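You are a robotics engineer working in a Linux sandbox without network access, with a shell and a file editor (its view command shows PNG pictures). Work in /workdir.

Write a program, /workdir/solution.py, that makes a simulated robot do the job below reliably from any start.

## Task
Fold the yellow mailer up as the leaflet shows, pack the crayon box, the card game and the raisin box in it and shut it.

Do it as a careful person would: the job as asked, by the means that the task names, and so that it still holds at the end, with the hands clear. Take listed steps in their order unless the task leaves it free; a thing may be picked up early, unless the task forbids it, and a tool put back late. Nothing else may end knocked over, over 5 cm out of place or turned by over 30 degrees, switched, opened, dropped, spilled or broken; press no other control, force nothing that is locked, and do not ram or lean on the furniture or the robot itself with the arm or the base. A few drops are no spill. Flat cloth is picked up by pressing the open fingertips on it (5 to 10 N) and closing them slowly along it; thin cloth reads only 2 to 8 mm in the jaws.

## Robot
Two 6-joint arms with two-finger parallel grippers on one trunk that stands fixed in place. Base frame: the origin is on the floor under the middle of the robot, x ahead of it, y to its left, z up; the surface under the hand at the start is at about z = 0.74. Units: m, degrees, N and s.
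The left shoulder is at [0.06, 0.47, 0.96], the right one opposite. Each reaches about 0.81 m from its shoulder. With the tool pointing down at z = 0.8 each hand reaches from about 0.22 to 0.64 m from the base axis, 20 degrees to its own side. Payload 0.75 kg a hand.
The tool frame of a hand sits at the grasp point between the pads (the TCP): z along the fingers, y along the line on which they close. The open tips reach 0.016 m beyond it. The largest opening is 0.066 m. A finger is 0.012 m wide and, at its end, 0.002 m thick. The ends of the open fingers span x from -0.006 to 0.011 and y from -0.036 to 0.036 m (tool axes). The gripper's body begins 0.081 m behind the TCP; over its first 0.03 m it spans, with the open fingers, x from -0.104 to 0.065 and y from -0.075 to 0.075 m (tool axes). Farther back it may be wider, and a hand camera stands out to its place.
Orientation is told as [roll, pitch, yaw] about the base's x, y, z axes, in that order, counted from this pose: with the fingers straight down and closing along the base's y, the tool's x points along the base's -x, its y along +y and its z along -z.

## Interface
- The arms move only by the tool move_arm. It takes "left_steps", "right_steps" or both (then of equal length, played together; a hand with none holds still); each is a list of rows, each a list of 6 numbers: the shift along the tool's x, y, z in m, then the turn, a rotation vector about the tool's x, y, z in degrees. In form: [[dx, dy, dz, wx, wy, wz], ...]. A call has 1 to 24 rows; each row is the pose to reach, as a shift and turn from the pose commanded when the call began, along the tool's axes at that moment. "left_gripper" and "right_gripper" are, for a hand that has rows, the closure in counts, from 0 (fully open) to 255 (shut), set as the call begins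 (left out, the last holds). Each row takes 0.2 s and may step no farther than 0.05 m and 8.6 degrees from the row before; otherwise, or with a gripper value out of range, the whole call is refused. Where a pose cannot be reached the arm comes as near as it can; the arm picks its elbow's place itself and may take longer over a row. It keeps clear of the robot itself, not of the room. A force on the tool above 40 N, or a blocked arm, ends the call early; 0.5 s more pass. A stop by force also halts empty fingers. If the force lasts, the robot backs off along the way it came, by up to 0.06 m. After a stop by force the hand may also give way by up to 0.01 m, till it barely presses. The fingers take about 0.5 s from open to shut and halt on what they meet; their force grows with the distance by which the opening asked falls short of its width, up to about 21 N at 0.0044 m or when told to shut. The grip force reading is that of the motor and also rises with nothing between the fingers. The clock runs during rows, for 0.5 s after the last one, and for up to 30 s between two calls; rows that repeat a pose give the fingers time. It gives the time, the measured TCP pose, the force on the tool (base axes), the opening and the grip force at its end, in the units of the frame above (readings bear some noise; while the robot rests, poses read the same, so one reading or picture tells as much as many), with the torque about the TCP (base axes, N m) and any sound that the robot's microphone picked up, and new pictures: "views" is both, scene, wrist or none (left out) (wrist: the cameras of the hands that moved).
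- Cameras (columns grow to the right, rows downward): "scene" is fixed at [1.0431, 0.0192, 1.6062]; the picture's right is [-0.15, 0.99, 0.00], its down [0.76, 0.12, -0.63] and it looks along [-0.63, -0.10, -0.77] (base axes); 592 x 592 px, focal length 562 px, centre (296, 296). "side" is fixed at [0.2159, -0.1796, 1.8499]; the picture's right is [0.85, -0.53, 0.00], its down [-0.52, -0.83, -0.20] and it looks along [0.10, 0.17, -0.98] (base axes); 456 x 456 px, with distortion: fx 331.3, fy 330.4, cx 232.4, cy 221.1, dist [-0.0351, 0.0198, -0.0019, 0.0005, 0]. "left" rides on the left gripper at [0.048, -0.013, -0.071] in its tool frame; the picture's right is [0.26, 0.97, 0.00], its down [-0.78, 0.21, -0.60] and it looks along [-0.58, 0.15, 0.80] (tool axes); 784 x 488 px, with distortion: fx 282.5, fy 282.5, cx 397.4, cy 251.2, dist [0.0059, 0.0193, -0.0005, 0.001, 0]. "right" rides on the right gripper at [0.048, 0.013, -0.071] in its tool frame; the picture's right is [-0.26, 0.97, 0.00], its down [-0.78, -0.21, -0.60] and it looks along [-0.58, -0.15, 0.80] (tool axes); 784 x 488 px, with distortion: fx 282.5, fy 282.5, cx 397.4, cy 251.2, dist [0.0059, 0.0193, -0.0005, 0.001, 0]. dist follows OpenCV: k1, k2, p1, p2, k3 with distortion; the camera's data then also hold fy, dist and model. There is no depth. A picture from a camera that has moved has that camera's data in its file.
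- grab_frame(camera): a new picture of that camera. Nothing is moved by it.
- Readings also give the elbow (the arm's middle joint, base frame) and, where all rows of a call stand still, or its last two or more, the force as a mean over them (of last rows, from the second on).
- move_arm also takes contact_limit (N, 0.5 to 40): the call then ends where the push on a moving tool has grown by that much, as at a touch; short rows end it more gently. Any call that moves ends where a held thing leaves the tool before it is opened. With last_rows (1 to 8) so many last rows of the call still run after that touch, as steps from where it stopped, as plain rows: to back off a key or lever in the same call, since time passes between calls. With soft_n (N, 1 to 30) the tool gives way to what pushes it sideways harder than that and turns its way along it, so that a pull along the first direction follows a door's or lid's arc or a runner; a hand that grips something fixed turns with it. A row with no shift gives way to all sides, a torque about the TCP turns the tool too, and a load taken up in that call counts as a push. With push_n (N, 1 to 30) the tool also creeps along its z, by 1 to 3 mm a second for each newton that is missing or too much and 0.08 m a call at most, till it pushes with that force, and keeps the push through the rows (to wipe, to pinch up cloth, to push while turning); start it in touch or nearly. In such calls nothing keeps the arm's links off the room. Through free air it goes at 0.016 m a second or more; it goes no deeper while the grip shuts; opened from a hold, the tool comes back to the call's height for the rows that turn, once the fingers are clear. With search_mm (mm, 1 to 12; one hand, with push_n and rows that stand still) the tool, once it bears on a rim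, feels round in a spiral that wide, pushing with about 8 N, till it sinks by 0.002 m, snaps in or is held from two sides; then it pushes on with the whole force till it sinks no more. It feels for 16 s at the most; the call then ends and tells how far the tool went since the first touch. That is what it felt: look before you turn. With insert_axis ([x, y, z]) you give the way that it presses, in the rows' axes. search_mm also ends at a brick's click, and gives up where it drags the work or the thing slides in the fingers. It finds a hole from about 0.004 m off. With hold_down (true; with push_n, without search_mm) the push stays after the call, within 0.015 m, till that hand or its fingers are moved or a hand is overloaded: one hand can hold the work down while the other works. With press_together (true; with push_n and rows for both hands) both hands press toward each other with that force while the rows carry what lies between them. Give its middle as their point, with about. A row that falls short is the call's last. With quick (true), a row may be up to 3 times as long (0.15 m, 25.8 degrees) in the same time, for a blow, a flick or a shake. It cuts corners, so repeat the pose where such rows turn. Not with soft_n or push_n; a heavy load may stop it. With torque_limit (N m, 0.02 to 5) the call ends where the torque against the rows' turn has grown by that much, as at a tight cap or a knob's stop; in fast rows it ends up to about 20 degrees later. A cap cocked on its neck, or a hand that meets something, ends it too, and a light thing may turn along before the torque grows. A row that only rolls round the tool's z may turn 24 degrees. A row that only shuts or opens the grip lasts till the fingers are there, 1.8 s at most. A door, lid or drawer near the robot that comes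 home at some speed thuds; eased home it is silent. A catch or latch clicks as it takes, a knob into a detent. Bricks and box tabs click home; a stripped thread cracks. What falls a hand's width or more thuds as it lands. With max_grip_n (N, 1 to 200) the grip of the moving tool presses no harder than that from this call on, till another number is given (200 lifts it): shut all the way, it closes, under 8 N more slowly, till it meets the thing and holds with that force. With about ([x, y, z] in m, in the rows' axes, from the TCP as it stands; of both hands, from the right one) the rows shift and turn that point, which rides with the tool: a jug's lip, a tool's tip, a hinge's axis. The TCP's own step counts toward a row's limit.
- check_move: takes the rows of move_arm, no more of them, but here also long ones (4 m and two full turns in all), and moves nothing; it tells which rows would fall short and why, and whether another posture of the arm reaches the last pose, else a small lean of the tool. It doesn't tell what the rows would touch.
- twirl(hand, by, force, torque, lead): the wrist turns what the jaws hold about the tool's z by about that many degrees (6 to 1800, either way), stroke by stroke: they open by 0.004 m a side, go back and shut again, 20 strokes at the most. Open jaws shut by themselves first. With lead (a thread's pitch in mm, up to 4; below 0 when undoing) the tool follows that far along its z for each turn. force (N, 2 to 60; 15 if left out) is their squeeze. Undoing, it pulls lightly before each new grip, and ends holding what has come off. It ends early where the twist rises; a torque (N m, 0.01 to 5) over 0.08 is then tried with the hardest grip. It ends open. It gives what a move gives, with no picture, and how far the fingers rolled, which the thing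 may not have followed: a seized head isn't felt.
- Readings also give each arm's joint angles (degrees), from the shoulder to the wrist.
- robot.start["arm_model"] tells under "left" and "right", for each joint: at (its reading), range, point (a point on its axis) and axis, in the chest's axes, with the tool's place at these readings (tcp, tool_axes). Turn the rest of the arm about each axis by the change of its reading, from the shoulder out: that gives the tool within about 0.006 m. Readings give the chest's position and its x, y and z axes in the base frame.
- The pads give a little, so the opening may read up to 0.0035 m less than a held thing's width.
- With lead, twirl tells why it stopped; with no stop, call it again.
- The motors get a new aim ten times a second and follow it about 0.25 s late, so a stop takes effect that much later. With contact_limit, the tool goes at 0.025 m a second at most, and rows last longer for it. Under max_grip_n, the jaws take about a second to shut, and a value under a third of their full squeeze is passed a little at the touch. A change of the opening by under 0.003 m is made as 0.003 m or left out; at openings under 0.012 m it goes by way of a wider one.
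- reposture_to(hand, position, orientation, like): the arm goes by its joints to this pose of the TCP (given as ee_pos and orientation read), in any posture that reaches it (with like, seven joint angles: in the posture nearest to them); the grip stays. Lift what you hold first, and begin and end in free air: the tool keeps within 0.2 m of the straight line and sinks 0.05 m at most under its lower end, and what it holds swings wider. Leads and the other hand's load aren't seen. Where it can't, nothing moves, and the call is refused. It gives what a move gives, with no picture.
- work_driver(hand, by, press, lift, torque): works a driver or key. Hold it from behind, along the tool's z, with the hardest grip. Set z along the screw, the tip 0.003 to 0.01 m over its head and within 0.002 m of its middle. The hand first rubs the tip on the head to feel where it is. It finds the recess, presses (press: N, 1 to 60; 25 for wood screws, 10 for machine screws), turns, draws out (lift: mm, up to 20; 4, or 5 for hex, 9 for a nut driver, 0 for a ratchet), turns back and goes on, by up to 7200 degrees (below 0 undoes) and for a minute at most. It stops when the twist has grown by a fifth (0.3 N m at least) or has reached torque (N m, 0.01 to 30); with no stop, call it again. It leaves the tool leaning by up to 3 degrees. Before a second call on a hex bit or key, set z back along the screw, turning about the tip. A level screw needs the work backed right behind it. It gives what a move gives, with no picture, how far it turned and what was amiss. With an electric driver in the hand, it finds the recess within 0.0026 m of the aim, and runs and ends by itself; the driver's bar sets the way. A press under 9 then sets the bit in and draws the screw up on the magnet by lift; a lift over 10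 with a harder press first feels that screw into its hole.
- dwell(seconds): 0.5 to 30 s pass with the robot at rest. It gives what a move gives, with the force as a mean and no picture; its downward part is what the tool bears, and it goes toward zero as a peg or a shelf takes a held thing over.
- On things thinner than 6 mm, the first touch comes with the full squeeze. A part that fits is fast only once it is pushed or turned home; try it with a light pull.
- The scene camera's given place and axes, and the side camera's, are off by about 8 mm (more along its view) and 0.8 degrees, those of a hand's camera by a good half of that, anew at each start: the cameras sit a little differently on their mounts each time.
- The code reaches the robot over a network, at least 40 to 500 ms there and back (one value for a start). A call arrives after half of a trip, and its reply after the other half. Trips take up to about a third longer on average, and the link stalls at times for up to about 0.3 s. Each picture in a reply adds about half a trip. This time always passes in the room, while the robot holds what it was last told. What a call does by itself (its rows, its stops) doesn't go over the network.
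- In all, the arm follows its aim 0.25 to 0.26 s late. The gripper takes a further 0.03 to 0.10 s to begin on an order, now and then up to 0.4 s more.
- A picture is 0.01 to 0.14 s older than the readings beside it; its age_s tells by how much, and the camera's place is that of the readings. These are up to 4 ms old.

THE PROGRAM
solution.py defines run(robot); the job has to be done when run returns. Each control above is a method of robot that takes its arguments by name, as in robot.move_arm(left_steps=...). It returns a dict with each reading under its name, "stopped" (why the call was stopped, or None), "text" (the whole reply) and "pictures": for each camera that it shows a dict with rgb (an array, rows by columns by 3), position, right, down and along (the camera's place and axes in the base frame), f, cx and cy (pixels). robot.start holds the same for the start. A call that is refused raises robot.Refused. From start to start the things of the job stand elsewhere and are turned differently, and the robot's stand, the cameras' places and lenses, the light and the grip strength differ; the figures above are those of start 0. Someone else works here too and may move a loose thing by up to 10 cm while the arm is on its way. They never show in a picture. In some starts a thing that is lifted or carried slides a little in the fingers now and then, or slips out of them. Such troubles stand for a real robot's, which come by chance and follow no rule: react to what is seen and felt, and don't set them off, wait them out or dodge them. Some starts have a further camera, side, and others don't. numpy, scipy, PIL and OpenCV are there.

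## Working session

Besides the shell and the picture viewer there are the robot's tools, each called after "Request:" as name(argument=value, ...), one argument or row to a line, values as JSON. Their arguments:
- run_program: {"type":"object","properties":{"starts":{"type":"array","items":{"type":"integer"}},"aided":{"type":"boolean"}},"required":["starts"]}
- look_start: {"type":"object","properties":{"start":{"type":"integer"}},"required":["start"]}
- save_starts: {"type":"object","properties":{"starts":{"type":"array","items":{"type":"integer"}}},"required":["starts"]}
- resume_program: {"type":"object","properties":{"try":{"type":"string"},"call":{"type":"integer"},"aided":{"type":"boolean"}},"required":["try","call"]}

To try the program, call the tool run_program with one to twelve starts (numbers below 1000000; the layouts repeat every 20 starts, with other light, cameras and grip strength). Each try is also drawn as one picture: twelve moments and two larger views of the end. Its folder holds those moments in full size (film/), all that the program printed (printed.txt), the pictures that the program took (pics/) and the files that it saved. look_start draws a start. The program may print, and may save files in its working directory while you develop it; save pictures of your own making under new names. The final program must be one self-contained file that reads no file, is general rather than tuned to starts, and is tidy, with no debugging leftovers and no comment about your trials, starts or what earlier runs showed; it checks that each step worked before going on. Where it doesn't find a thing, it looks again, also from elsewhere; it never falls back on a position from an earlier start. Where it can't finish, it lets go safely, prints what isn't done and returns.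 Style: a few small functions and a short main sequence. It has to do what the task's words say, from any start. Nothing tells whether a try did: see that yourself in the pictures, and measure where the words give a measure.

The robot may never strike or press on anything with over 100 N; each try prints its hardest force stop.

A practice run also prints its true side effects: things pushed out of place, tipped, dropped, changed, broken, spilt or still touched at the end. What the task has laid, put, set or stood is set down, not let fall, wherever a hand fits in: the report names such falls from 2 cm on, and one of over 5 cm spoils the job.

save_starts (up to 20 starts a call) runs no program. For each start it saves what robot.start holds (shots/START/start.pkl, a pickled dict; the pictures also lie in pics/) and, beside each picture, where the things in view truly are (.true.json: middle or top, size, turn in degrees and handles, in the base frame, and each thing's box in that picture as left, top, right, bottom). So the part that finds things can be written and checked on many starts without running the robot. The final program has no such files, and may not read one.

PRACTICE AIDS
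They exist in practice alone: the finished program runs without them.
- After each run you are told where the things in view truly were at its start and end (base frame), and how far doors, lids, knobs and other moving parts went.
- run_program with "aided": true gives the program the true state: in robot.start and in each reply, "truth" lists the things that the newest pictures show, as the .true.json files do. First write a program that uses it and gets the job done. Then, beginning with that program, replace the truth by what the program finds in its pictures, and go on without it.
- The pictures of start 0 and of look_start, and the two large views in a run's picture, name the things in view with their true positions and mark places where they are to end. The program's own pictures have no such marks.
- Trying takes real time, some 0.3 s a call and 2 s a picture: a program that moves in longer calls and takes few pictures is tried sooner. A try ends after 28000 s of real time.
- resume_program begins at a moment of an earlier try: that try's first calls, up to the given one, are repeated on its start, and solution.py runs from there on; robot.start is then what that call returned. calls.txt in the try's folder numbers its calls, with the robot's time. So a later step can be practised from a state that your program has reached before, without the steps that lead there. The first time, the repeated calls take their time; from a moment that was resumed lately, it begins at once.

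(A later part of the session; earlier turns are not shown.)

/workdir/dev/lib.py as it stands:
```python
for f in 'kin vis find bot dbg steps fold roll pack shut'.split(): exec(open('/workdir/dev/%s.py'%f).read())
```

```bash
cd /workdir/src; cat p4_job.py p5_move.py
```

```text
# ---------------------------------------------------------------- the robot at the table

# Posts to look from: x, y, z, heading, lean and roll.
LOOKOUT = (0.28, -0.24, 1.0, 90, 40, -15)
SURVEY = [LOOKOUT, (0.42, -0.14, 0.84, 110, 40, 0), (0.30, -0.14, 0.84, 30, 10, -100),
          (0.42, -0.17, 0.85, 120, 45, 90), (0.30, -0.15, 0.84, 85, 30, 90),
          (0.29, -0.15, 0.87, 10, 20, -20), (0.36, -0.14, 0.84, 60, 5, 130),
          (0.33, -0.2, 0.92, 80, 25, 75), LOOKOUT]
SEARCH = [(0.38, -0.38, 1.0, 0, 0, 0), (0.40, -0.24, 1.0, 0, 0, 0), (0.36, -0.30, 1.0, 90, 0, 180),
          (0.48, -0.42, 0.95, 0, 15, 0)]


class Hand:
    """One hand at work on the mailer."""

    def __init__(self, job, name):
        self.job, self.arms, self.name = job, job.arms, name
        self.mirror = np.array([-SIDE[name], 1, 1])
        self.bearing = 0

    @property
    def other(self):
        return self.job.hands[OTHER[self.name]]

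    def at(self):
        return self.arms.at(self.name)

    def goal(self):
        return self.arms.goal(self.name)

    def opening(self):
        return self.arms.opening(self.name)

    def folds(self, **angles):
        return {crease_of(self.name, crease): angle for crease, angle in angles.items()}

    def angle(self, crease):
        return self.job.box[crease_of(self.name, crease)]

    def panel(self, on='base', **angles):
        frames = panel_frames({**self.job.box, **self.folds(**angles)})[0]
        return frames[crease_of(self.name, on)] @ pose([0, 0, -HALF_CARD])

    def local(self, point):
        return apply(inv(self.panel()), point) * self.mirror * 1e3

    def spot(self, p, on, **angles):
        """Where a point of the flat blank comes to when its panel is folded."""
        return self.local(apply(self.panel(on, **angles), self.mirror * p / 1e3))

    def tip(self, p, lean=0, tilt=0, turn=0, finger=0, head=0, on='base', **angles):
        """The pose with a fingertip at p on a panel; lean is to the side and tilt to the front."""
        m = self.mirror[0]
        R = rot('z', head) @ rot('x', tilt) @ rot('y', lean) @ rot('z', turn) @ ACROSS
        T = pose(self.mirror * p / 1e3, np.diag(self.mirror) @ R @ np.diag([1, m, 1]))
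        return self.panel(on, **angles) @ T @ pose(-FINGERTIP - [0, m * finger / 1e3, 0])

    def hold_on(self, on):
        """Gives the pose that the hand comes to if it follows the panel which it has pinched."""
        grip = inv(self.panel(on)) @ self.at()
        return lambda **angles: self.panel(on, **angles) @ grip

    def post(self, x, y, z, heading, lean, roll):
        m = self.mirror[0]
        return pose([x, m * y, z], aim(m * heading, lean, m * roll))

    def move(self, way, push=(0, 0, 0), grip=None, **options):
        """Moves with this push, which the other hand answers if it holds the mailer."""
        force = self.panel()[:3, :3] @ (self.mirror * push)
        ways, pushes, other = {self.name: way}, {self.name: force}, self.other
        if other.bearing and not options.get('free'):
            ways[other.name], pushes[other.name] = other.goal(), (*-force[:2], -other.bearing)
        return self.arms.move(ways, None if grip is None else {self.name: grip}, pushes, **options)

    def fly(self, way, grip=None, **options):
        return self.arms.fly({self.name: way}, grip=None if grip is None else {self.name: grip},
                             **options)

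    def jaws(self, opening, **options):
        self.arms.jaws(self.name, opening, **options)

    def gate(self, T):
        """A pose beside the mailer from which T is reached straight, where the wrist can turn."""
        (x, y, z), side = T[:3, 3], SIDE[self.name]
        out = max(0, min(0.19 + side * self.job.box['y'], 0.22) - side * y)
        back = np.clip(x - 0.25, 0, 0.8 * out)
        return pose([-back, side * out, max(0, TABLE + 0.125 - z)]) @ T

    def approach(self, T, grip):
        self.fly(self.gate(T), grip, max_grip_n=200)
        self.move(T, free=True)

    def pinch(self, what):
        self.jaws(0)
        if not 0.8 < self.opening() < 4.5:
            raise Mishap(f'the fingers missed {what}')

    def release(self):
        self.bearing = 0
        self.jaws(30)
        self.move(self.at() @ pose([0, 0, -0.05]))

    def bear(self, force):
        self.move(self.at(), (0, 0, -force))
        self.bearing = force

    def withdraw(self):
        """Lets go and draws the hand out of the mailer's way."""
        self.bearing, T = 0, self.at()
        rise = max(0, TABLE + 0.125 - T[2, 3])
        out = T @ pose([0, 0, -rise / 2])
        up = raised(out, rise + T[2, 3] - out[2, 3])
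        if np.allclose(self.gate(up), T, atol=0.005) or T[2, 3] > TABLE + 0.22:
            return
        if 0.8 < self.opening() < 12:
            self.move(T, grip=self.opening() + 15, rest=2)
        self.move([T, out, up, self.gate(up)], step=20)


class Job:
    """The robot, and what it knows of the things on the table."""

    def __init__(self, robot):
        self.arms = Arms(robot)
        self.hands = {name: Hand(self, name) for name in HANDS}
        self.fixed = [camera for camera in robot.start['pictures'] if camera not in HANDS]
        self.errors = {camera: np.zeros(12 if camera in HANDS else 6)
                       for camera in (*HANDS, *self.fixed)}
        self.box, self.leaflet, self.views = None, None, []
        self.site = np.array([0.30, 0, -90])  # where the blank is worked on: x, y and yaw
        self.cartons, self.packed, self.locked = {}, {}, set()

    @property
    def floor(self):
        return self.box['z'] - HALF_CARD

    @property
    def place(self):
        return np.array([self.box['x'], self.box['y'], self.box['yaw']])

    @place.setter
    def place(self, place):
        self.box.update(zip(('x', 'y', 'yaw'), place))

    def views_in(self, reply):
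        return [View(camera, picture, self.arms.joints(camera) if camera in HANDS else None,
                     self.errors) for camera, picture in reply['pictures'].items()]

    def views_from(self, post):
        ways = {name: hand.post(*post) for name, hand in self.hands.items() if not hand.bearing}
        return self.views_in(self.arms.fly(ways, views='wrist'))

    def fixed_views(self):
        return [view for camera in self.fixed
                for view in self.views_in(self.arms.call('grab_frame', camera=camera))]

    def survey(self):
        """Learns the errors of the arms and cameras by looking at the flat blank from all sides."""
        for _ in range(3):
            views = [view for post in SURVEY for view in self.views_from(post)]
            first, last = find_blank(views[:2]), find_blank(views[-2:])
            if not (first and last) or np.hypot(first['x'] - last['x'], first['y'] - last['y']) < 0.012:
                break
        self.views = views + self.fixed_views()
        box = find_blank(self.views)
        if box is None:
            raise Failure('the mailer is nowhere to be seen')
        self.box = fit_outline(self.views, box, dict(x=20, y=20, z=2, yaw=5), self.errors,
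                               list(self.errors), (30, 20, 12, 8, 5, 3, 3))
        for hand, arm in self.arms.arm.items():
            arm.offset = self.errors[hand][6:]
        self.leaflet = find_leaflet(self.views)

    def look(self, expected=None):
        """Finds the mailer again and measures the creases that are expected to have changed."""
        expected, shifts = expected or {}, np.arange(-20, 21)
        self.views = self.views_from(LOOKOUT) + self.fixed_views()
        choices = {'x': self.box['x'] + 0.005 * shifts, 'y': self.box['y'] + 0.005 * shifts,
                   'yaw': self.box['yaw'] + 2 * shifts, **dict.fromkeys(expected, 50 + 4 * shifts)}
        box = match_silhouette(self.views, {**self.box, **expected}, choices)
        spread = {crease: 2 for crease in ('front', 'back') if box[crease] > 20}
        spread.update(dict.fromkeys(expected, 10), x=10, y=10, yaw=4)
        self.box = fit_outline(self.views, box, spread, self.errors)

    def withdraw(self):
        for hand in sorted(self.hands.values(), key=lambda hand: hand.bearing) * 2:
            with suppress(Mishap):
                hand.withdraw()

    def attempt(self, what, action, done, expected=None, tries=3):
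        """Does a step, looks at the outcome and repeats the step until it has worked."""
        for _ in range(tries):
            if done():
                return
            try:
                action()
            except Mishap as mishap:
                print(f'{what}: {mishap}')
            self.withdraw()
            self.look(expected)
        if not done():
            raise Failure(f'{what} did not work')


# ---------------------------------------------------------------- moving cartons

HAND_CORNERS = np.array([(x, s * y, z) for xs, y, z in (
    ((-6, 11), 36, 16), ((-18, 18), 45, -14), ((-27, 27), 57, -55), ((-35, 35), 75, -81),
    ((-35, 35), 75, -111), ((-104, -70), 23, -81), ((-104,), 23, -125), ((65,), 25, -64),
    ((-35, 35), 35, -235)) for x in xs for s in (-1, 0, 1)]) / 1e3
PACKING_GRIPS = [(0, 17, 0), (180, 17, 0)]
OTHER_GRIPS = [(flip, tilt, lean) for lean in (0, 12, -12) for tilt in (5, 17, 30, 42)
               for flip in (0, 180)]


def gripping(place, grip):
    """The hand's pose round a carton, its jaws on the long sides."""
    flip, tilt, lean = grip
    R = rot('z', flip - 90) @ rot('y', lean) @ rot('x', tilt) @ ACROSS
    return place @ pose([0, 0, 0.007 + 0.0004 * abs(lean)], R) @ pose([-0.0025, 0, -0.016])


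def heights_around(job, name):
    """How high all but this carton stands over each cell of the table."""
    heights = np.cumsum(job.leaflet, 0) * CELL * 1.2
    heights[CELLS[..., 0] < 0.175] = 0.095
    for panel, T in panel_frames(job.box)[0].items():
        corners = apply(T, CORNERS[panel])
        outline = np.column_stack(cell_of(corners)[::-1])
        heights = np.maximum(heights, cv2.fillPoly(0 * heights, [outline], corners[:, 2].max() - TABLE))
    for other, place in job.cartons.items():
        heights = np.maximum(heights, 0.018 * carton_cells(other, place) * (other != name))
    return job.floor + grown(heights, 0.01)


def usable_grips(hand, place, grips, heights):
    """Those of the grips for which the arm has reach and the hand has room at this place."""
    def usable(T):
        corners = apply(T, HAND_CORNERS)
        postures = [ik(hand.name, raised(T, dz)) for dz in (-0.015, 0.08)]
        return ((corners[:, 2] > heights[cell_of(corners)]).all()
                and all(within_limits(q, 8) and q[4] > 18 for q in postures))

    return [grip for grip in grips if usable(gripping(place, grip))]


def locate(job, name):
    """Finds a carton on the table, looking from further posts if need be."""
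    place = find_carton(job.views, name, job.floor)
    for post in SEARCH:
        if place is None:
            place = find_carton(job.views_from(post) + job.fixed_views(), name, job.floor)
    if place is None:
        raise Failure(f'the {name} is nowhere to be seen')
    job.cartons[name] = place
    return job.hands['left' if place[1, 3] > 0 else 'right']


def check_hold(hand, name):
    if abs(hand.opening() + 1 - CARTONS[name].size[1] * 1e3) > 3.5:
        raise Slip(f'the {name} is not in the fingers')


def pick_up(hand, name, grips):
    """Closes in on a carton by sight and lifts it; gives the grip that was used."""
    job = hand.job
    for height in (0.08, 0.03, 0):
        place = job.cartons[name]
        grips = usable_grips(hand, place, grips, heights_around(job, name))[:1]
        if not grips:
            raise Mishap(f'there is no room to grip the {name}')
        T = gripping(place, grips[0])
        if height:
            reply = hand.fly(raised(T, height), 66, views='wrist')
            seen = find_carton(job.views_in(reply), name, job.floor)
            if seen is None or np.linalg.norm((seen - place)[:3, 3]) > height / 2:
                raise Mishap(f'the {name} is not where it was')
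            job.cartons[name] = seen @ pose([0, 0, 0], rot('z', 180 * (seen[:, 0] @ place[:, 0] < 0)))
    hand.move([raised(T, 0.02), T], step=12)
    hand.jaws(0, rest=5, max_grip_n=8)
    hand.move(raised(T, 0.04), step=20)
    check_hold(hand, name)
    return grips[0]


def set_down(hand, name, T):
    check_hold(hand, name)
    hand.move([raised(T, 0.012), raised(T, -0.002)], step=12)
    hand.jaws(CARTONS[name].size[1] * 1e3 + 7, rest=3)
    hand.move(raised(T, 0.035), step=20)


def carry(hand, name, grips, deliver):
    """Picks a carton up and delivers it; if that is cut short, the carton is laid back."""
    grip = pick_up(hand, name, grips)
    try:
        deliver(grip)
    except Mishap:
        check_hold(hand, name)
        T = gripping(hand.job.cartons[name], grip)
        hand.withdraw()
        hand.fly(raised(T, 0.04))
        set_down(hand, name, T)
        raise


def park(hand, name, keep_off):
    """Lays a carton down at the side, off these cells."""
    job = hand.job
    heights = heights_around(job, name)
    taken = grown((heights > job.floor + 0.001) | keep_off | work_cells(job), 0.02) > 0
    places = [pose([x, SIDE[hand.name] * y, job.floor], rot('z', yaw))
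              for x in np.arange(0.27, 0.53, 0.025) for y in np.arange(0.28, 0.44, 0.025)
              for yaw in range(0, 360, 45)]
    places.sort(key=lambda place: np.abs((place - job.cartons[name]) * [0.03, 0, 0, 1]).sum())

    def deliver(grip):
        for place in places:
            if (not taken[carton_cells(name, place)].any() and usable_grips(hand, place, [grip], heights)
                    and usable_grips(hand, place, PACKING_GRIPS, grown(heights, 0.015))):
                hand.fly(raised(gripping(place, grip), 0.04))
                set_down(hand, name, gripping(place, grip))
                job.cartons[name] = place
                return
        raise Mishap(f'there is no free place for the {name}')

    carry(hand, name, PACKING_GRIPS + OTHER_GRIPS, deliver)


def clear_away(job, cells):
    """Parks the cartons that lie on these cells."""
    for name in CARTONS:
        def is_clear():
            seen = find_carton(job.views, name, job.floor)
            if seen is not None:
                job.cartons[name] = seen
            return not cells[carton_cells(name, job.cartons[name])].any()

        job.attempt(f'clearing the {name} away', lambda: park(locate(job, name), name, cells), is_clear, tries=5)


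def is_packed(job, name):
    base = panel_frames(job.box)[0]['base']
    for level in (0.003, 0.021, 0.039)[:len(job.packed) + 1]:
        place = find_carton(job.views, name, job.floor + level)
        if place is not None and (np.abs(apply(inv(base), place[:3, 3])[:2]) < (0.07, 0.04)).all():
            job.packed[name] = place
            job.cartons.pop(name, None)
            return True
    return False


def pack(job, name):
    """Lays a carton into the tray, on the side where the pile is lower."""
    hand = locate(job, name)
    if not usable_grips(hand, job.cartons[name], PACKING_GRIPS, heights_around(job, name)):
        park(hand, name, work_cells(job))

    def seat(u, v, z):
        return hand.panel() @ pose(hand.mirror * (u, v, z) / 1e3, rot('z', 90))

    def pile(u):
        cells = carton_cells(name, seat(u, 4, 0))
        return 3 + 18 * sum(cells[carton_cells(*packed)].any() for packed in job.packed.items())

    def way(*points):
        return [gripping(seat(*point), PACKING_GRIPS[0]) for point in points]

    def deliver(_):
        u = min((33, -33), key=pile)
        hand.fly(way((215, -20, 45)))
        hand.move(way((170, -20, 85), (u, -15, 85), (u, 2, 75)), free=True)
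        set_down(hand, name, *way((u, 4, pile(u))))
        hand.move(way((u, -5, 85), (190, -20, 110)))

    carry(hand, name, PACKING_GRIPS, deliver)


# ---------------------------------------------------------------- laying the blank out

TRAY_SITE = np.array([0.40, 0, -90])


def places_between(start, end, part=1.0, count=5):
    change = np.r_[end[:2] - start[:2], wrap(end[2] - start[2])]
    return start + np.linspace(0, part, count)[:, None] * change


def swept_cells(start, end):
    return grown(np.any([blank_cells(*place) for place in places_between(start, end, 1, 15)], 0), 0.015) > 0


def work_cells(job):
    """The cells that the mailer and the hands need during the folding."""
    u, v = axes_of(CELLS, *job.site)
    return (np.abs(u) < 0.265) & (v < 0.32)


def choose_site(job):
    """The place nearest to the middle at which the blank can be turned clear of the leaflet."""
    leaflet = CELLS[grown(job.leaflet, 0.005) > 0]

    def cost(site):
        turning = places_between(np.r_[site[:2], job.box['yaw']], site)[4 - 4 * must_swivel(job, site):]
        overlap = max((panel_at((leaflet - [x, y, 0]) @ rot('z', yaw)) >= 0).sum() for x, y, yaw in turning)
        return overlap + (((site - job.site) / [0.015, 0.04, 6])**2).sum()

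    sites = job.site - np.outer(range(6), [0.005, 0, 0])
    return min(sites, key=cost)


def must_swivel(job, goal):
    return abs(wrap(goal[2] - job.box['yaw'])) > 30


def drag_tracks(job, goal):
    """For each hand, the track of the spot of the blank by which it is best dragged toward goal."""
    inside = cv2.erode((COVER.T >= 0).astype('u1'), np.ones((35, 35)))[::15, ::15]
    spots = np.array([(u * 15 - 300, v * 15 - 300, 3) for u, v in np.argwhere(inside)]) / 1e3
    turn = abs(wrap(goal[2] - job.box['yaw']))
    for part in np.array([1, 0.75, 0.5, 0.3]) * min(1, 55 / max(turn, 1)):
        way = places_between(job.place, goal, part)
        tracks = np.array([apply(pose([x, y, job.floor], rot('z', yaw)), spots) for x, y, yaw in way])
        x, y, cost = tracks[..., 0], tracks[..., 1], {}
        for hand in HANDS:
            far = np.linalg.norm((tracks - shoulder(hand))[..., :2], axis=-1)
            cost[hand] = ((x - 0.33)**2 + (y - 0.15 * SIDE[hand])**2
                          + ((far > 0.58) | (x < 0.255) | (x > 0.48))).max(0)
        total = cost['left'][:, None] + cost['right'] + ((y[:, :, None] - y[:, None]).min(0) < 0.17)
        if total.min() < 1:
            return way[-1], dict(zip(HANDS, tracks.swapaxes(0, 1)[list(np.unravel_index(total.argmin(), total.shape))]))
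    raise Mishap('the blank is out of reach')


def drag(job, goal):
    """Drags the blank toward goal with a fingertip of each hand."""
    def pressing(hand, point):
        x, y, _ = point - shoulder(hand)
        return pose(point, aim(np.degrees(np.arctan2(y, x)), 15, -90 * SIDE[hand])) @ pose(-FINGERTIP)

    end, tracks = drag_tracks(job, goal)
    ways = {hand: [pressing(hand, point) for point in track] for hand, track in tracks.items()}
    pulls = {hand: track[-1] - track[0] for hand, track in tracks.items()}
    job.arms.fly({hand: raised(way[0], 0.025) for hand, way in ways.items()},
                 grip=dict.fromkeys(HANDS, 0), max_grip_n=200)
    job.arms.move({hand: raised(way[0], -0.006) for hand, way in ways.items()}, step=12)
    felt = {hand: (job.arms.at(hand) - way[0])[2, 3] for hand, way in ways.items()}
    job.arms.move({hand: [raised(T, felt[hand]) for T in way] for hand, way in ways.items()}, step=5,
                  push={hand: 2 * pull / (np.linalg.norm(pull) + 0.005) + [0, 0, -8]
                        for hand, pull in pulls.items()})
    job.arms.move({hand: [job.arms.at(hand), raised(job.arms.at(hand), 0.03)] for hand in HANDS}, step=15)
    job.place = end


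def is_at(job, goal, tolerance):
    return (np.linalg.norm((job.place - goal)[:2]) < tolerance[0]
            and abs(wrap(job.box['yaw'] - goal[2])) < tolerance[1])


def slide(job, goal, tolerance=(0.01, 3)):
    job.attempt('sliding the blank', lambda: drag(job, goal), lambda: is_at(job, goal, tolerance),
                tries=20)


def lay_out(job):
    """Brings the blank to lie square in front of the robot, with the cartons out of the way."""
    job.survey()
    for name in CARTONS:
        locate(job, name)
    job.site = choose_site(job)
    if must_swivel(job, job.site):
        middle = np.r_[job.site[:2], job.box['yaw']]
        clear_away(job, swept_cells(job.place, middle))
        slide(job, middle, (0.04, 20))
    clear_away(job, swept_cells(job.place, job.site))
    slide(job, job.site)
    job.survey()
    clear_away(job, work_cells(job))
```

```bash
cd /workdir/src; cat p6_fold.py
```

```text
# ---------------------------------------------------------------- folding the tray

# A crease springs back by about half of its fold, and by less once it has been held a while.
SETTING_TIME = 30
Flap = namedtuple('Flap', 'root out length')
BACK_EAR = Flap((94.8, 85), np.array([1, 0]), 52.2)
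FRONT_EAR = Flap((94.8, -85), np.array([1, 0]), 52.2)
FRONT_CORNER = Flap((108, -56.5), np.array([0, -1]), 62)
FRONT_END = Flap((55, -56.5), np.array([0, -1]), 64.5)
INNER_WALL = Flap((166.7, 0), np.array([1, 0]), 66)
# Grips on a back ear: the spot, the fingers' slant toward the lid and their turn.
CRANK_GRIP = ((129, 86), 35, 180)
STEADYING_GRIP = ((121, 97), 53, 0)


def hold_down(hand, u, v, lean, tilt, turn):
    T = hand.tip((u, v, 3), lean, tilt, turn)
    hand.approach(raised(T, 0.11), 0)
    hand.move([raised(T, dz) for dz in (0.02, 0.005, -0.0015)])
    hand.bear(11)


def hold_base(hand):
    hold_down(hand, 35, 20, 22, 0, 100)


def finger_at(hand, flap, r, z, lean, gap=60, side=0):
    """The open hand with its outer fingertip r out from a flap's crease and z up."""
    p = np.r_[flap.root + r * flap.out, z]
    return hand.tip(p, lean, 0, 180, -gap / 2) if flap.out[0] else hand.tip(p, side, lean, -90, gap / 2)


def pry(hand, flap, top, lean=8, force=5):
    """Starts a flat flap: a fingertip on the table presses against its edge and rises."""
    def edge(a, off=0):
        return finger_at(hand, flap, *flap.length * unit(a) + [off, table], lean)

    table = -3
    hand.approach(finger_at(hand, flap, flap.length + 9, 100, 18), 60)
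    hand.move(raised(edge(0, 9), 0.018), free=True)
    hand.move(edge(0, 9), step=12)
    table += (hand.at() - hand.goal())[2, 3] * 1e3
    hand.move(edge(0), -np.r_[force * flap.out, 3.5], step=4)
    for a in np.linspace(0, top, 2 + top // 14)[1:]:
        c, s = unit(a - 10)
        hand.move(edge(a), -(force if a < 42 else 2.5) * np.r_[c * flap.out, s], step=4)
    hand.move(edge(top, flap.length * (unit(top / 2) - unit(top))[0] + 14), step=15)


def swing(hand, flap, start, end, force, lean, over, gap=60, side=0):
    """Turns a started flap on, its edge lying on the leaning finger; gives the finger's poses."""
    over = min(over, (flap.length * unit(start)[1] - 2) / unit(lean)[0])

    def under(a, gap=gap, side=side):
        r, z = flap.length * unit(a) - over * unit(max(90 - lean, a)) + 1.5 * unit(a - 90)
        return finger_at(hand, flap, r, z + 1.5, lean, gap, side)

    hand.approach(finger_at(hand, flap, flap.length + 8, 100, lean), 60)
    hand.move([finger_at(hand, flap, flap.length + r, z, lean) for r, z in ((8, 30), (4, 3))], step=20)
    hand.move(under(start, 60, 0), step=8)
    for part, jaws in zip(np.array_split(np.arange(end, start, -12)[::-1], 3),
                          ((60, 0), (gap, side), (gap, side))):
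        c, s = unit(part[-1])
        hand.move([under(a, *jaws) for a in part], force * np.r_[-s * flap.out, c], jaws[0], step=12)
    return under


def start_back_ear(hand):
    hold_down(hand.other, 60, 35, 12, 0, 100)
    pry(hand, BACK_EAR, 40)


def fold_back_ear(hand):
    hold_down(hand.other, 72, 0, 10, 0, 100)
    under = swing(hand, BACK_EAR, hand.angle('back_ear'), 166, 1.5, 25, 14)
    hand.arms.wait(3)
    hand.move([under(a) for a in range(154, 60, -12)], step=6)


def ear_grip(hand, spot, slant, turn, wall):
    return hand.tip((*spot, 1.5), 90, 0, turn, 0, slant, 'back_ear', back=wall,
                    back_ear=min(78 + wall / 3, 88))


def take_back_ear(hand, spot, slant, turn):
    wall = hand.angle('back')
    hand.approach(raised(ear_grip(hand, spot, slant - 18 * (wall < 60), turn, wall), 0.05), 40)
    hand.move(ear_grip(hand, spot, slant, turn, wall), step=15)
    hand.pinch('a back ear')


def crank_back(job, end):
    """Turns the back wall up by both ears, carries it to the tray's site and keeps hold of it."""
    def crank(angles, goal, push):
        ways = {name: [] for name in HANDS}
        for a, job.place in zip(np.linspace(*angles, 5), places_between(job.place, goal)):
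            for name, hand in job.hands.items():
                ways[name].append(ear_grip(hand, *CRANK_GRIP, a) @ misses[name])
        job.arms.move(ways, push=dict.fromkeys(HANDS, (0, 0, push)), step=10)

    start, over = job.box['back'], max(50, job.box['back'])
    for hand in job.hands.values():
        take_back_ear(hand, *CRANK_GRIP)
    misses = {name: inv(hand.goal()) @ hand.at() for name, hand in job.hands.items()}
    # Pushing down helps only once the pinched spot has come over the crease.
    crank((start, over), job.place, 1)
    crank((over, over), TRAY_SITE, 2.5)
    crank((over, end), TRAY_SITE, -3)
    job.box['back'] = end


def raise_back(job):
    """Creases the back wall so far that the lid stays off the table."""
    crank_back(job, 92)
    job.arms.wait(SETTING_TIME)
    job.arms.move({name: [about_back(hand, a) for a in (-15, -30, -42)]
                   for name, hand in job.hands.items()}, step=12)
    for hand in job.hands.values():
        hand.release()


def about_back(hand, angle):
    """The hand's pose, turned on about the back wall's crease."""
    axis, point = panel_frames(hand.job.box)[1]['back']
    return pose(point, from_rotvec(axis * angle)) @ pose(-point) @ hand.goal()


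def start_front_ear(hand):
    hold_down(hand.other, 35, -45, 22, 0, 100)
    pry(hand, FRONT_EAR, 29)


def loosen_front(hand):
    """Lifts the stiff front wall a little, from under the root of its started ear."""
    hold_down(hand.other, -50, 5, 25, 0, 100)
    pry(hand, FRONT_CORNER, 20, 17, 4)


def start_front(hand):
    hold_down(hand.other, 5, 10, 25, 0, 100)
    pry(hand, FRONT_END, 52, 17, 3.5)


def fold_front(hand):
    """Folds the front wall so far over that it stays upright."""
    def behind(a):
        r, z = 50 * unit(a) + 1.5 * unit(a - 90)
        return finger_at(hand, FRONT_END, r, z + 1.5, 15, 30, 27)

    hold_down(hand.other, -18, 12, 26, 0, 100)
    swing(hand, FRONT_END, min(hand.angle('front'), 60), 96, 2.5, 15, 18, 30, 27)
    for a, force in ((108, 4.5), (122, 4), (136, 4), (145, 6), (153, 9), (160, 12)):
        hand.move(behind(a), force * np.r_[0, unit(a)[::-1]], step=4)
    hand.arms.wait(SETTING_TIME)
    hand.move([behind(a) for a in range(160, 65, -12)], step=5)


def fold_front_ear(hand):
    """Twists a front ear in, holding it from above."""
    def grip(a, wall=88):
        return hand.tip((131, -100, 1.5), 0, 90, 90 + max(0, 5 - a), on='front_ear', front_ear=a, front=wall)

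    start, wall = hand.angle('front_ear'), hand.angle('front')
    hold_base(hand.other)
    hand.approach(raised(grip(start, wall), 0.07), 40)
    hand.move([grip(a, wall) for a in np.linspace(start, max(start, 10), 4)], step=15)
    hand.pinch('the front ear')
    hand.move([grip(a) for a in np.linspace(max(start, 10), 155, 12)], turn=8)
    hand.arms.wait(SETTING_TIME)
    hand.move([grip(a) for a in np.linspace(155, 88, 5)], turn=8)
    hand.jaws(30)


def take_front_wall(hand):
    way = [hand.tip(p, 25, tilt, -90) for p, tilt in (
        ((170, -85, 110), 10), ((10, -75, 90), 15), ((-15, -57, 76), 15), ((-15, -57, 60), 10),
        ((-15, -57, 44), 2))]
    hand.approach(way[0], 30)
    hand.move(way[1:3], free=True)
    hand.move(way[3:], step=12)
    hand.pinch('the front wall')


def leave_front_wall(hand):
    hand.bearing = 0
    hand.move(hand.at(), grip=30, rest=2)
    hand.move([hand.tip(p, 25, 15, -90) for p in ((-15, -57, 76), (10, -75, 90))], step=20)


def square_up(job):
    """Brings the tray back to its site by its front wall, if it has slid."""
    def draw(hand):
        take_front_wall(hand)
        follow, way = hand.hold_on('base'), []
        for job.place in places_between(job.place, TRAY_SITE):
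            way.append(follow())
        hand.move(way, (0, 0, 0.5), step=8, turn=2)
        leave_front_wall(hand)

    job.attempt('squaring the tray', lambda: draw(job.hands['left' if job.box['y'] > 0 else 'right']),
                lambda: is_at(job, TRAY_SITE, (0.02, 4)))


def start_inner_wall(hand):
    hold_base(hand.other)
    pry(hand, INNER_WALL, 72)


def stand_back(hand):
    """Turns the back wall upright; this hand keeps hold of it."""
    crank_back(hand.job, 78)
    hand.release()
    hand.withdraw()
    take_back_ear(hand, *STEADYING_GRIP)
    hand.bear(4)
    hand.other.release()
    hand.other.withdraw()
    tip_back(hand, 8)


def tip_back(hand, angle):
    hand.move(about_back(hand, angle), (0, 0, -4), turn=2)
    hand.bearing = 4


def trim_back(hand):
    for _ in range(4):
        hand.job.look({'back': 87, **hand.other.folds(outer=50, top=48, inner=40)})
        if abs(hand.angle('back') - 87.5) < 1.5:
            return
        tip_back(hand, np.clip(87.5 - hand.angle('back'), -8, 8))


def crease_top(hand):
    """Raises the side wall and irons its narrow top over with the shut fingers."""
    def under(*points):
        return [hand.tip((u, -12, z), 32, 20, 180) for u, z in points]

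    def over(u, z, lean=72):
        return hand.tip((u, -8, z), lean, 12, 180)

    hand.approach(*under((250, 60)), 0)
    hand.move(under((240, 13), (205, 13), (186, 16)), (-0.7, 0, 0), step=12)
    hand.move(under((172, 30), (157, 50)), (-1.2, 0, 0.5), step=8)
    hand.move(under((140, 65), (118, 77), (105, 81)), (-1.3, 0, 0), step=8)
    hand.move([over(98, 80, 50), over(90, 78, 65)], (-2, 0, -0.5), step=6, turn=3)
    hand.move(over(85, 74), (-3, 0, -3), step=4)
    hand.move(over(81, 70), (-4, 0, -8), step=3)
    hand.move(over(76, 69), (-4, 0, -12), step=3)
    hand.arms.wait(SETTING_TIME)
    hand.move([over(84, 80), over(110, 84, 60), over(150, 80, 50), over(185, 85, 50)], step=8)


def wrap_side(hand):
    """Stands the side wall up with one finger and wraps it down over the ears with the other."""
    def at(u, z, lean, gap):
        return hand.tip((u, -12, z), lean, 12 + 8 * (lean < 30), 180, -gap / 2)

    hand.approach(at(200, 70, 50, 50), 50)
    hand.move(at(160, 40, 50, 50), step=15)
    hand.move([at(138, 42, 50, 50), at(119, 52, 50, 50), at(101, 55, 50, 50)], (-1.5, 0, 0), step=8)
    hand.move(at(101, 50, 32, 34), (-1.5, 0, -0.5), 34, step=4, turn=3)
    hand.move([at(101, 42, 22, 28), at(101, 36, 12, 28)], (-0.5, 0, -1), 28, turn=2)
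    hand.move([at(101, 30, 0, 28), at(101, 22, 0, 28)], (0, 0, -1), turn=3, step=6)
    hand.move(at(99.5, 22, 0, 9), (0, 0, -2), 0, step=5)


def roll_side(hand):
    """Rolls a side wall over the ears until its two tabs click into the base."""
    job, keeper = hand.job, hand.other
    if job.locked:
        hold_down(keeper, 55, 0, 0, 20, 100)
    else:
        stand_back(keeper)
    job.look({'back': 87})
    if hand.angle('outer') < 30:
        crease_top(hand)
        hand.withdraw()
        job.look(hand.folds(outer=50, top=48, inner=40))
    if not job.locked:
        trim_back(keeper)
    clicks = job.arms.clicks
    wrap_side(hand)
    hand.jaws(0, rest=3, max_grip_n=4)
    hand.move(hand.tip((90.5, -12, 12), 0, 20, 180, 4.5), (0, 0, -6), step=2, rest=2)
    for angle in () if job.locked else (3, -6, -3):
        if job.arms.clicks < clicks + 2:
            tip_back(keeper, angle)
    if job.arms.clicks > clicks:
        job.locked.add(hand.name)
    hand.move([hand.tip((85, -12, z), 0, 20, 180, 10) for z in (20, 80)], grip=20, max_grip_n=200, step=15)
    hand.move(hand.tip((190, -30, 90), 0, 20, 180))


def crease(hand, name, action, least, expected, **others):
    """Repeats an action until the crease rests at the least angle or more."""
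    hand.job.attempt(f'folding the {crease_of(hand.name, name)}', lambda: action(hand),
                     lambda: hand.angle(name) >= least, hand.folds(**{name: expected}, **others))


def fold_tray(job):
    left, right = job.hands.values()
    for hand in (left, right):
        crease(hand, 'back_ear', start_back_ear, 10, 21)
        crease(hand, 'back_ear', fold_back_ear, 80, 89)
    job.attempt('raising the back', lambda: raise_back(job), lambda: job.box['back'] >= 30,
                {'back': 43, 'left back_ear': 88, 'right back_ear': 88})
    crease(right, 'front_ear', start_front_ear, 7, 12)
    crease(right, 'front', loosen_front, 3, 7, front_ear=14)
    crease(right, 'front', start_front, 12, 20)
    job.attempt('folding the front', lambda: fold_front(right), lambda: job.box['front'] >= 82,
                {'front': 94, 'left front_ear': -42, 'right front_ear': -42})
    for hand in (right, left):
        square_up(job)
        crease(hand, 'front_ear', fold_front_ear, 75, 90)
        job.attempt(f'starting the {hand.name} wall', lambda: start_inner_wall(hand),
                    lambda: hand.angle('top') + hand.angle('inner') >= 15, hand.folds(inner=26))
    for hand in (right, left):
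        square_up(job)
        job.attempt(f'locking the {hand.name} wall', lambda: roll_side(hand), lambda: hand.name in job.locked,
                    hand.folds(back=90, outer=90, top=85, inner=95))


# ---------------------------------------------------------------- shutting the mailer

def crease_tuck(hand):
    """Rolls the tuck flap over, holding it from the side."""
    def grip(a, off=0):
        return hand.tip((55, 250, 1.5), 90, 0, 0, 0, 25, 'tuck', tuck=a, lid=0) @ pose([0, 0, -off])

    start = hand.angle('tuck')
    hand.approach(grip(start, 0.08), 30)
    hand.move(grip(start), step=20)
    hand.pinch('the tuck flap')
    hand.move([grip(a) for a in np.linspace(start, 115, 10)], (0, 0, -1), turn=6)
    hand.arms.wait(SETTING_TIME)
    hand.move([grip(a) for a in np.linspace(115, 60, 5)], turn=6)
    hand.jaws(16)
    hand.move(grip(60, 0.09))


def crease_wing(hand):
    """Pushes a wing of the lid over, while the other hand holds the tray by its front wall."""
    def behind(a, off=2, r=44, give=8):
        p = hand.spot((87 + r, 178, -off), 'wing', wing=a, lid=give * unit(a)[0])
        return hand.tip(p, 65, 0, 90, head=22 - 0.27 * a)

    keeper = hand.other
    take_front_wall(keeper)
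    keeper.bear(6)
    hand.approach(behind(0, 0, 110, 0), 0)
    hand.move([behind(0, 18, 75, 0), behind(0, 12, 44, 0)], free=True)
    for part in np.array_split(np.linspace(0, 160, 13)[1:], 6):
        hand.move([behind(a) for a in part], 1.7 * np.r_[unit(-90 - part.mean()), 0], step=10)
    hand.arms.wait(SETTING_TIME)
    hand.move([behind(a, give=0) for a in np.linspace(160, 70, 7)], step=8)
    hand.move(behind(70, 70, 44, 0))
    leave_front_wall(keeper)


def shut_lid(hand):
    """Takes the lid's corner between the open fingers, steers the flap in and presses the lid home."""
    def fork(lid, tuck, tilt, off=0, gap=46):
        p = hand.spot((10, 272, -off), 'tuck', lid=lid, tuck=tuck)
        return hand.tip(p, 28, tilt, -90, gap / 2) @ pose([0.009, 0, 0])

    def press(lid, tilt):
        return hand.tip(hand.spot((10, 196, 0), 'lid', lid=lid), 28, tilt, -90, -23) @ pose([0.009, 0, 0])

    hand.approach(raised(fork(0, 55, 5), 0.04), 46)
    for T, push in ([(fork(*stage), (0, 0, -2.5)) for stage in ((0, 55, 2), (7, 68, -3), (10, 90, -9), (12, 110, -15))]
                    + [(fork(lid, 110, lid - 27), (0, 0.7, -1.8)) for lid in (30, 45, 55, 61)]
                    + [(press(66, 15), (0, -0.5, -1.5)), (press(78, 5), (0, 0, -3)),
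                       (press(90, -5), (0, 0, -6)), (press(90, -5), (0, 0, -12))]):
        try:
            hand.move(T, push, step=8)
        except Slip:
            hand.move(T, push, step=8)


def close_up(job):
    left, right = job.hands.values()
    crease(right, 'tuck', crease_tuck, 42, 54, lid=0)
    for hand in (right, left):
        square_up(job)
        crease(hand, 'wing', crease_wing, 86, 98, lid=0)
    crease(left, 'lid', shut_lid, 86, 90, tuck=90)


def pack_all(job):
    square_up(job)
    for name in CARTONS:
        job.attempt(f'packing the {name}', lambda: pack(job, name), lambda: is_packed(job, name),
                    tries=5)


def run(robot):
    job = Job(robot)
    stages = [('laying the blank out', lay_out), ('folding the tray', fold_tray),
              ('packing the cartons', pack_all), ('shutting the mailer', close_up)]
    for i, (_, stage) in enumerate(stages):
        try:
            stage(job)
        except (Failure, Mishap) as trouble:
            job.withdraw()
            print(f'Stopped, since {trouble}. Not done:', ', '.join(dict(stages[i:])))
            return
    print('The mailer is folded, packed and shut.')
```

```bash
cd /workdir/src; cat shim.py lib.py mk lg tr ed.py e.py; ls ../runs | tail -30; du -sh ../runs; df -h /workdir | tail -1
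```

```text
# ---- debugging shim
import pickle,sys,copy,time,traceback
class D: n=0; truth={}; job=None; states={}; looks=[]; pend=[]; part=0; size=0; log=None; trace=None
NAMES={'front':'front wall','back':'back wall','lid':'lid','tuck':'tuck flap'}
for _h in HANDS: NAMES.update({_h+' '+a:_h+' '+b for a,b in (('front_ear','front ear'),('back_ear','back ear'),('wing','lid wing'),('outer','outer wall'),('top','wall top'),('inner','inner wall'))})
def tbox(T):
    out={n:T[k]['now'] for n,k in NAMES.items() if k in T}
    if 'yellow mailer' in T: m=T['yellow mailer']; out.update(x=m['centre'][0],y=m['centre'][1],yaw=m['yaw'],tilt=m['tilt'])
    return out
def who():
    f=sys._getframe(2); n=[]
    while f: n.append((f.f_code.co_name,f.f_lineno-f.f_code.co_firstlineno)); f=f.f_back
    return '<'.join(['%s:%d'%x for x in n if x[0][0] not in '_<' and x[0] not in('move','fly','play','jaws','attempt','crease','wait','views_from','fixed_views')][:2])
def say(*a):
    for f in (D.log,D.trace): print(D.n,*a,file=f,flush=True)
def _call(s,name,_f=Arms.call,**k):
    try: r=_f(s,name,**k)
    except Mishap as m: say('REFUSED',m); raise
    D.n+=1; old=tbox(D.truth); oi={n:D.truth.get(n) for n in CARTONS}
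    D.truth.update({x['name'].replace('yellow mailer ',''):x for x in r.get('truth') or []}); t=tbox(D.truth)
    for c,p in (r.get('pictures') or {}).items():
        jpg=cv2.imencode('.jpg',p['rgb'],[cv2.IMWRITE_JPEG_QUALITY,93,cv2.IMWRITE_JPEG_SAMPLING_FACTOR,cv2.IMWRITE_JPEG_SAMPLING_FACTOR_444])[1]; D.size+=len(jpg)
        with open('pictures%d.pkl'%(D.size//3e7),'ab') as f: pickle.dump(dict(n=D.n,cam=c,pic=dict(p,rgb=jpg),q=s.joints(c) if c in HANDS else None,truth=t,items={n:D.truth.get(n) for n in CARTONS}),f)
    ch=' '.join('%s=%.0f'%(abbr(n),t[n]) for n in CREASES if n in t and round(t[n])!=round(old.get(n,0)))
    if any(t.get(n)!=old.get(n) for n in('x','y','yaw','tilt')): ch+=' @%.0f,%.0f,%.0f,t%s'%(t['x']*1e3,t['y']*1e3,t['yaw'],t['tilt'])
    for n,o in oi.items():
        i=D.truth.get(n)
        if i and (not o or (i['centre'],i['yaw'])!=(o['centre'],o['yaw'])): ch+=' %s%s,%s,t%s'%(n[:4],[round(x*1e3) for x in i['centre']],i['yaw'],i['tilt'])
    if name!='grab_frame' or ch:
        lag=''
        for h in HANDS:
            if D.job and D.job.box and (h+'_steps' in k or k.get('hand')==h):
                H=D.job.hands[h]; lag+=' %s%s'%(h[0],(H.local(H.at()[:3,3])-H.local(H.goal()[:3,3])).round().astype(int).tolist())+('w%.1f'%H.opening() if h+'_gripper' in k else '')
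        print(D.n,who(),lag.replace(', ',','),'|',ch,r.get('heard') or '',file=D.trace,flush=True)
    if r.get('stopped') or 'short' in r['text']: say('STOP',who(),r.get('stopped'),[l[:200] for l in r['text'].split('\n') if 'short' in l])
    return r
Arms.call=_call
def keep(j,**extra):
    D.states[D.n]=copy.deepcopy(dict(job={k:v for k,v in vars(j).items() if k not in('arms','hands','views')},arm={h:vars(a) for h,a in j.arms.arm.items()},
        arms=dict(clicks=j.arms.clicks,unsure=j.arms.unsure),bearing={h:x.bearing for h,x in j.hands.items()},truth=D.truth,
        reading={k:v for k,v in j.arms.reading.items() if k not in('pictures','text','arm_model','truth')},**extra))
    D.states[D.n]['job']['leaflet']=np.packbits(j.leaflet)
def compare(j,keys):
    t=tbox(D.truth); b=j.box
    return ' '.join('%s=%.0f(%.0f)'%(abbr(n),b[n],t.get(n,np.nan)) for n in CREASES if n in keys or abs(b[n]-t.get(n,b[n]))>8 or n in('front','back') and b[n]>5)+' @%.0f,%.0f,%.1f (%.0f,%.0f,%.0f)'%(b['x']*1e3,b['y']*1e3,b['yaw'],t.get('x',0)*1e3,t.get('y',0)*1e3,t.get('yaw',0))
def _look(j,expected=None,_f=Job.look,**k):
    before=dict(j.box); _f(j,expected,**k); say('  look',compare(j,expected or {})); keep(j,before=before,expected=expected)
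Job.look=_look
def _survey(j,_f=Job.survey):
    _f(j); say('survey',compare(j,()),'z%.1f'%(j.floor*1e3),{h[0]:j.errors[h][6:].round(1).tolist() for h in HANDS}); keep(j)
    print('bias',{h:a.bias.round(2) for h,a in j.arms.arm.items()},file=D.trace)
Job.survey=_survey
def _attempt(j,what,action,done,*a,_f=Job.attempt,**k):
    def _act():
        say(what,'t=%.0f'%j.arms.reading['time_s'])
        try: action()
        except Mishap as m: say('  MISHAP',m,[x.name for x in traceback.extract_tb(sys.exc_info()[2])][2:6]); raise
    try: return _f(j,what,_act,done,*a,**k)
    except (Failure,Mishap) as e: say('FAILURE',e); raise
Job.attempt=_attempt
def _hmove(h,*a,_f=Hand.move,**k):
    r=_f(h,*a,**k); keep(h.job); return r
Hand.move=_hmove
def restore(j,s):
    vars(j).update(s['job']); j.leaflet=np.unpackbits(j.leaflet)[:CELLS[...,0].size].reshape(CELLS.shape[:2])>0; vars(j.arms).update(s['arms']); D.truth=s['truth']
    for h in HANDS: vars(j.arms.arm[h]).update(s['arm'][h]); j.hands[h].bearing=s['bearing'][h]
def _init(j,robot,_f=Job.__init__):
    s=RESUME and pickle.load(open('/workdir/runs/%s/states.pkl'%RESUME[0],'rb'))[RESUME[1]]
    if s: robot.start={**s['reading'],'pictures':{},**robot.start}
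    _f(j,robot); D.job=j
    if s: restore(j,s); D.n=RESUME[1]
Job.__init__=_init
RESUME=None; steps=None
def run(robot,_f=run):
    D.log,D.trace=open('log.txt','w'),open('trace.txt','w'); t0=time.time()
    try: steps(Job(robot)) if steps else _f(robot)
    except (Failure,Mishap) as e: say('FAILURE',e); print('FAILURE',e)
    finally:
        say('end t=%.0f real=%.0f cpu=%.0f'%(D.job.arms.reading['time_s'],time.time()-t0,time.process_time())); pickle.dump(D.states,open('states.pkl','wb'))
import sys,pickle,glob,time
for f in sorted(glob.glob('/workdir/src/p?_*.py')): exec(compile(open(f).read(),f,'exec'))
exec(open('/workdir/src/clear.py').read()); np.set_printoptions(suppress=True,precision=1,linewidth=170)
def states(run): return pickle.load(open('/workdir/runs/%s/states.pkl'%run,'rb'))
def pictures(run):
    out=[]
    for name in sorted(glob.glob('/workdir/runs/%s/pictures*.pkl'%run)):
        with open(name,'rb') as f:
            while f.peek(1): out.append(pickle.load(f))
    return out
def view(p,errors): return View(p['cam'],dict(p['pic'],rgb=cv2.imdecode(p['pic']['rgb'],1)),p['q'],errors)
def draw(v,box=None,text=''):
    im=v.rgb.astype('u1').copy()
    for n,T in (panel_frames(box)[0].items() if box else ()): cv2.polylines(im,[np.clip(v.project(apply(T,CORNERS[n]))*8,-3e4,3e4).astype('i4')],True,(255,0,255),1,cv2.LINE_AA,3)
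    cv2.putText(im,text,(4,24),0,.8,(0,255,255),2); return im
def mont(ims,cols,k=1.):
    ims=[cv2.resize(i,None,fx=k,fy=k,interpolation=cv2.INTER_AREA) for i in ims]; h=max(i.shape[0] for i in ims); rows=[]
    for r in range(0,len(ims),cols): rows.append(np.hstack([np.pad(i,((0,h-i.shape[0]),(0,0),(0,0))) for i in ims[r:r+cols]]))
    w=max(r.shape[1] for r in rows); cv2.imwrite('/workdir/v/a.png',np.vstack([np.pad(r,((0,0),(0,w-r.shape[1]),(0,0))) for r in rows])[...,::-1])
#!/bin/bash
# mk            -> final program;  mk dbg [exp.py] -> with debugging shim
cd /workdir/src; if [ -z "$1" ]; then cat p?_*.py; else cat p?_*.py clear.py shim.py $2; fi > ../solution.py; python -m py_compile ../solution.py; rm -rf ../__pycache__
#!/bin/bash
for r in "$@"; do echo "== $r"; awk -v a=${FROM:-0} '$1>=a' /workdir/runs/${r/_/_start}/log.txt | sed -E 's/ \{.*//; s/ t=[0-9]+$//; s/^[0-9]+ +look/ ->/; s/(folding|the) //g; s/@[^ ]+ //' | tr '\n' '~' | sed 's/~ ->/ ->/g' | tr '~' '\n' | cut -c1-200; done
#!/bin/bash
# tr run a b : compact trace
awk -v a=$2 -v b=$3 '$1>=a && $1<=b' /workdir/runs/${1/_/_start}/trace.txt | grep -v -E '^[0-9]+ (approach|withdraw|look):.*\| *$' | sed -E 's/<[a-z_]*:[0-9]*//; s/  +/ /g; s/,t0//; s/ \| *$//' | cut -c1-${4:-170}
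import re
def sub(f,a,b,n=1):
    f='/workdir/src/'+f; s=open(f).read(); assert s.count(a)>=1,('missing',a); assert n!=1 or s.count(a)==1,('many',a); open(f,'w').write(s.replace(a,b))
def fn(f,name,new):
    """replace a top-level function or a method"""
    f='/workdir/src/'+f; s=open(f).read(); m=re.search(r'^( *)def %s\(.*\n(?:(?:\1 .*)?\n)*'%name,s,re.M); assert m,name
    tail=m.group(0)[len(m.group(0).rstrip('\n')):]
    open(f,'w').write(s[:m.start()]+(new.strip('\n')+tail if new else '')+s[m.end():])
RESUME=('071_start0',318)
def touch(hand,flap,N,lean):
    hand.move(finger_at(hand, flap, flap.length + 7, 15, lean), free=True)
    hand.move(finger_at(hand, flap, flap.length + 7, -1.5, lean), step=12)
    table = (hand.at() - hand.goal())[2, 3] * 1e3 - 1.5
    def arc(*angles, off=0):
        return [finger_at(hand, flap, *flap.length * unit(a) + [off, table], lean) for a in angles]
    hand.move(arc(0), -np.r_[N*flap.out, 3.5], step=4)
    table += (hand.at() - hand.goal())[2, 3] * 1e3
    return arc
def tell(x,name): say(x,tbox(D.truth)[name])
def trial(hand,flap,N,name):
    inward = -np.r_[flap.out, 0]
    hand.approach(finger_at(hand, flap, flap.length + 7, 100, 18), 60)
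    arc=touch(hand,flap,N,7)
    k=64/flap.length
    hand.move(arc(2*k,4.5*k), N*inward+[0,0,.8], step=2); tell('lift',name)
    hand.arms.wait(5)
    hand.move(arc(3*k,1.5*k), N*inward, step=2); tell('lower',name)
    hand.move(arc(1.5*k, off=7), step=4); tell('free',name)
    arc=touch(hand,flap,N,14); tell('touch',name)
    for a in (4,8,16,24): hand.move(arc(a), (N-a/16)*inward+[0,0,.8], step=4); tell(a,name)
    hand.move(arc(36,48), 2 * inward, step=15); tell(48,name)
    hand.move(arc(48, off=flap.length * (unit(24) - unit(48))[0] + 14), step=15); tell('rest',name)
    hand.withdraw()
def steps(job):
    left,right=job.hands.values()
    hold_down(left,25,10,22,0,100)
    trial(right,FRONT_MIDDLE,4.5,'front')
    trial(right,INNER_WALL,4.5,'right inner')
    job.withdraw(); job.look({'front':10})
056_start16
057_start16
058_start16
059_start16
060_start16
061_start16
062_start16
063_start16
064_start16
065_start16
066_start16
067_start16
068_start16
069_start16
070_start17
070_start3
071_start0
071_start3
071_start9
072_start0
073_start0
074_start0
075_start0
075_start12
075_start13
075_start16
075_start17
075_start20
075_start5
075_start9
1.7G	../runs
/dev/vda        252G  3.3G   78G   5% /
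```

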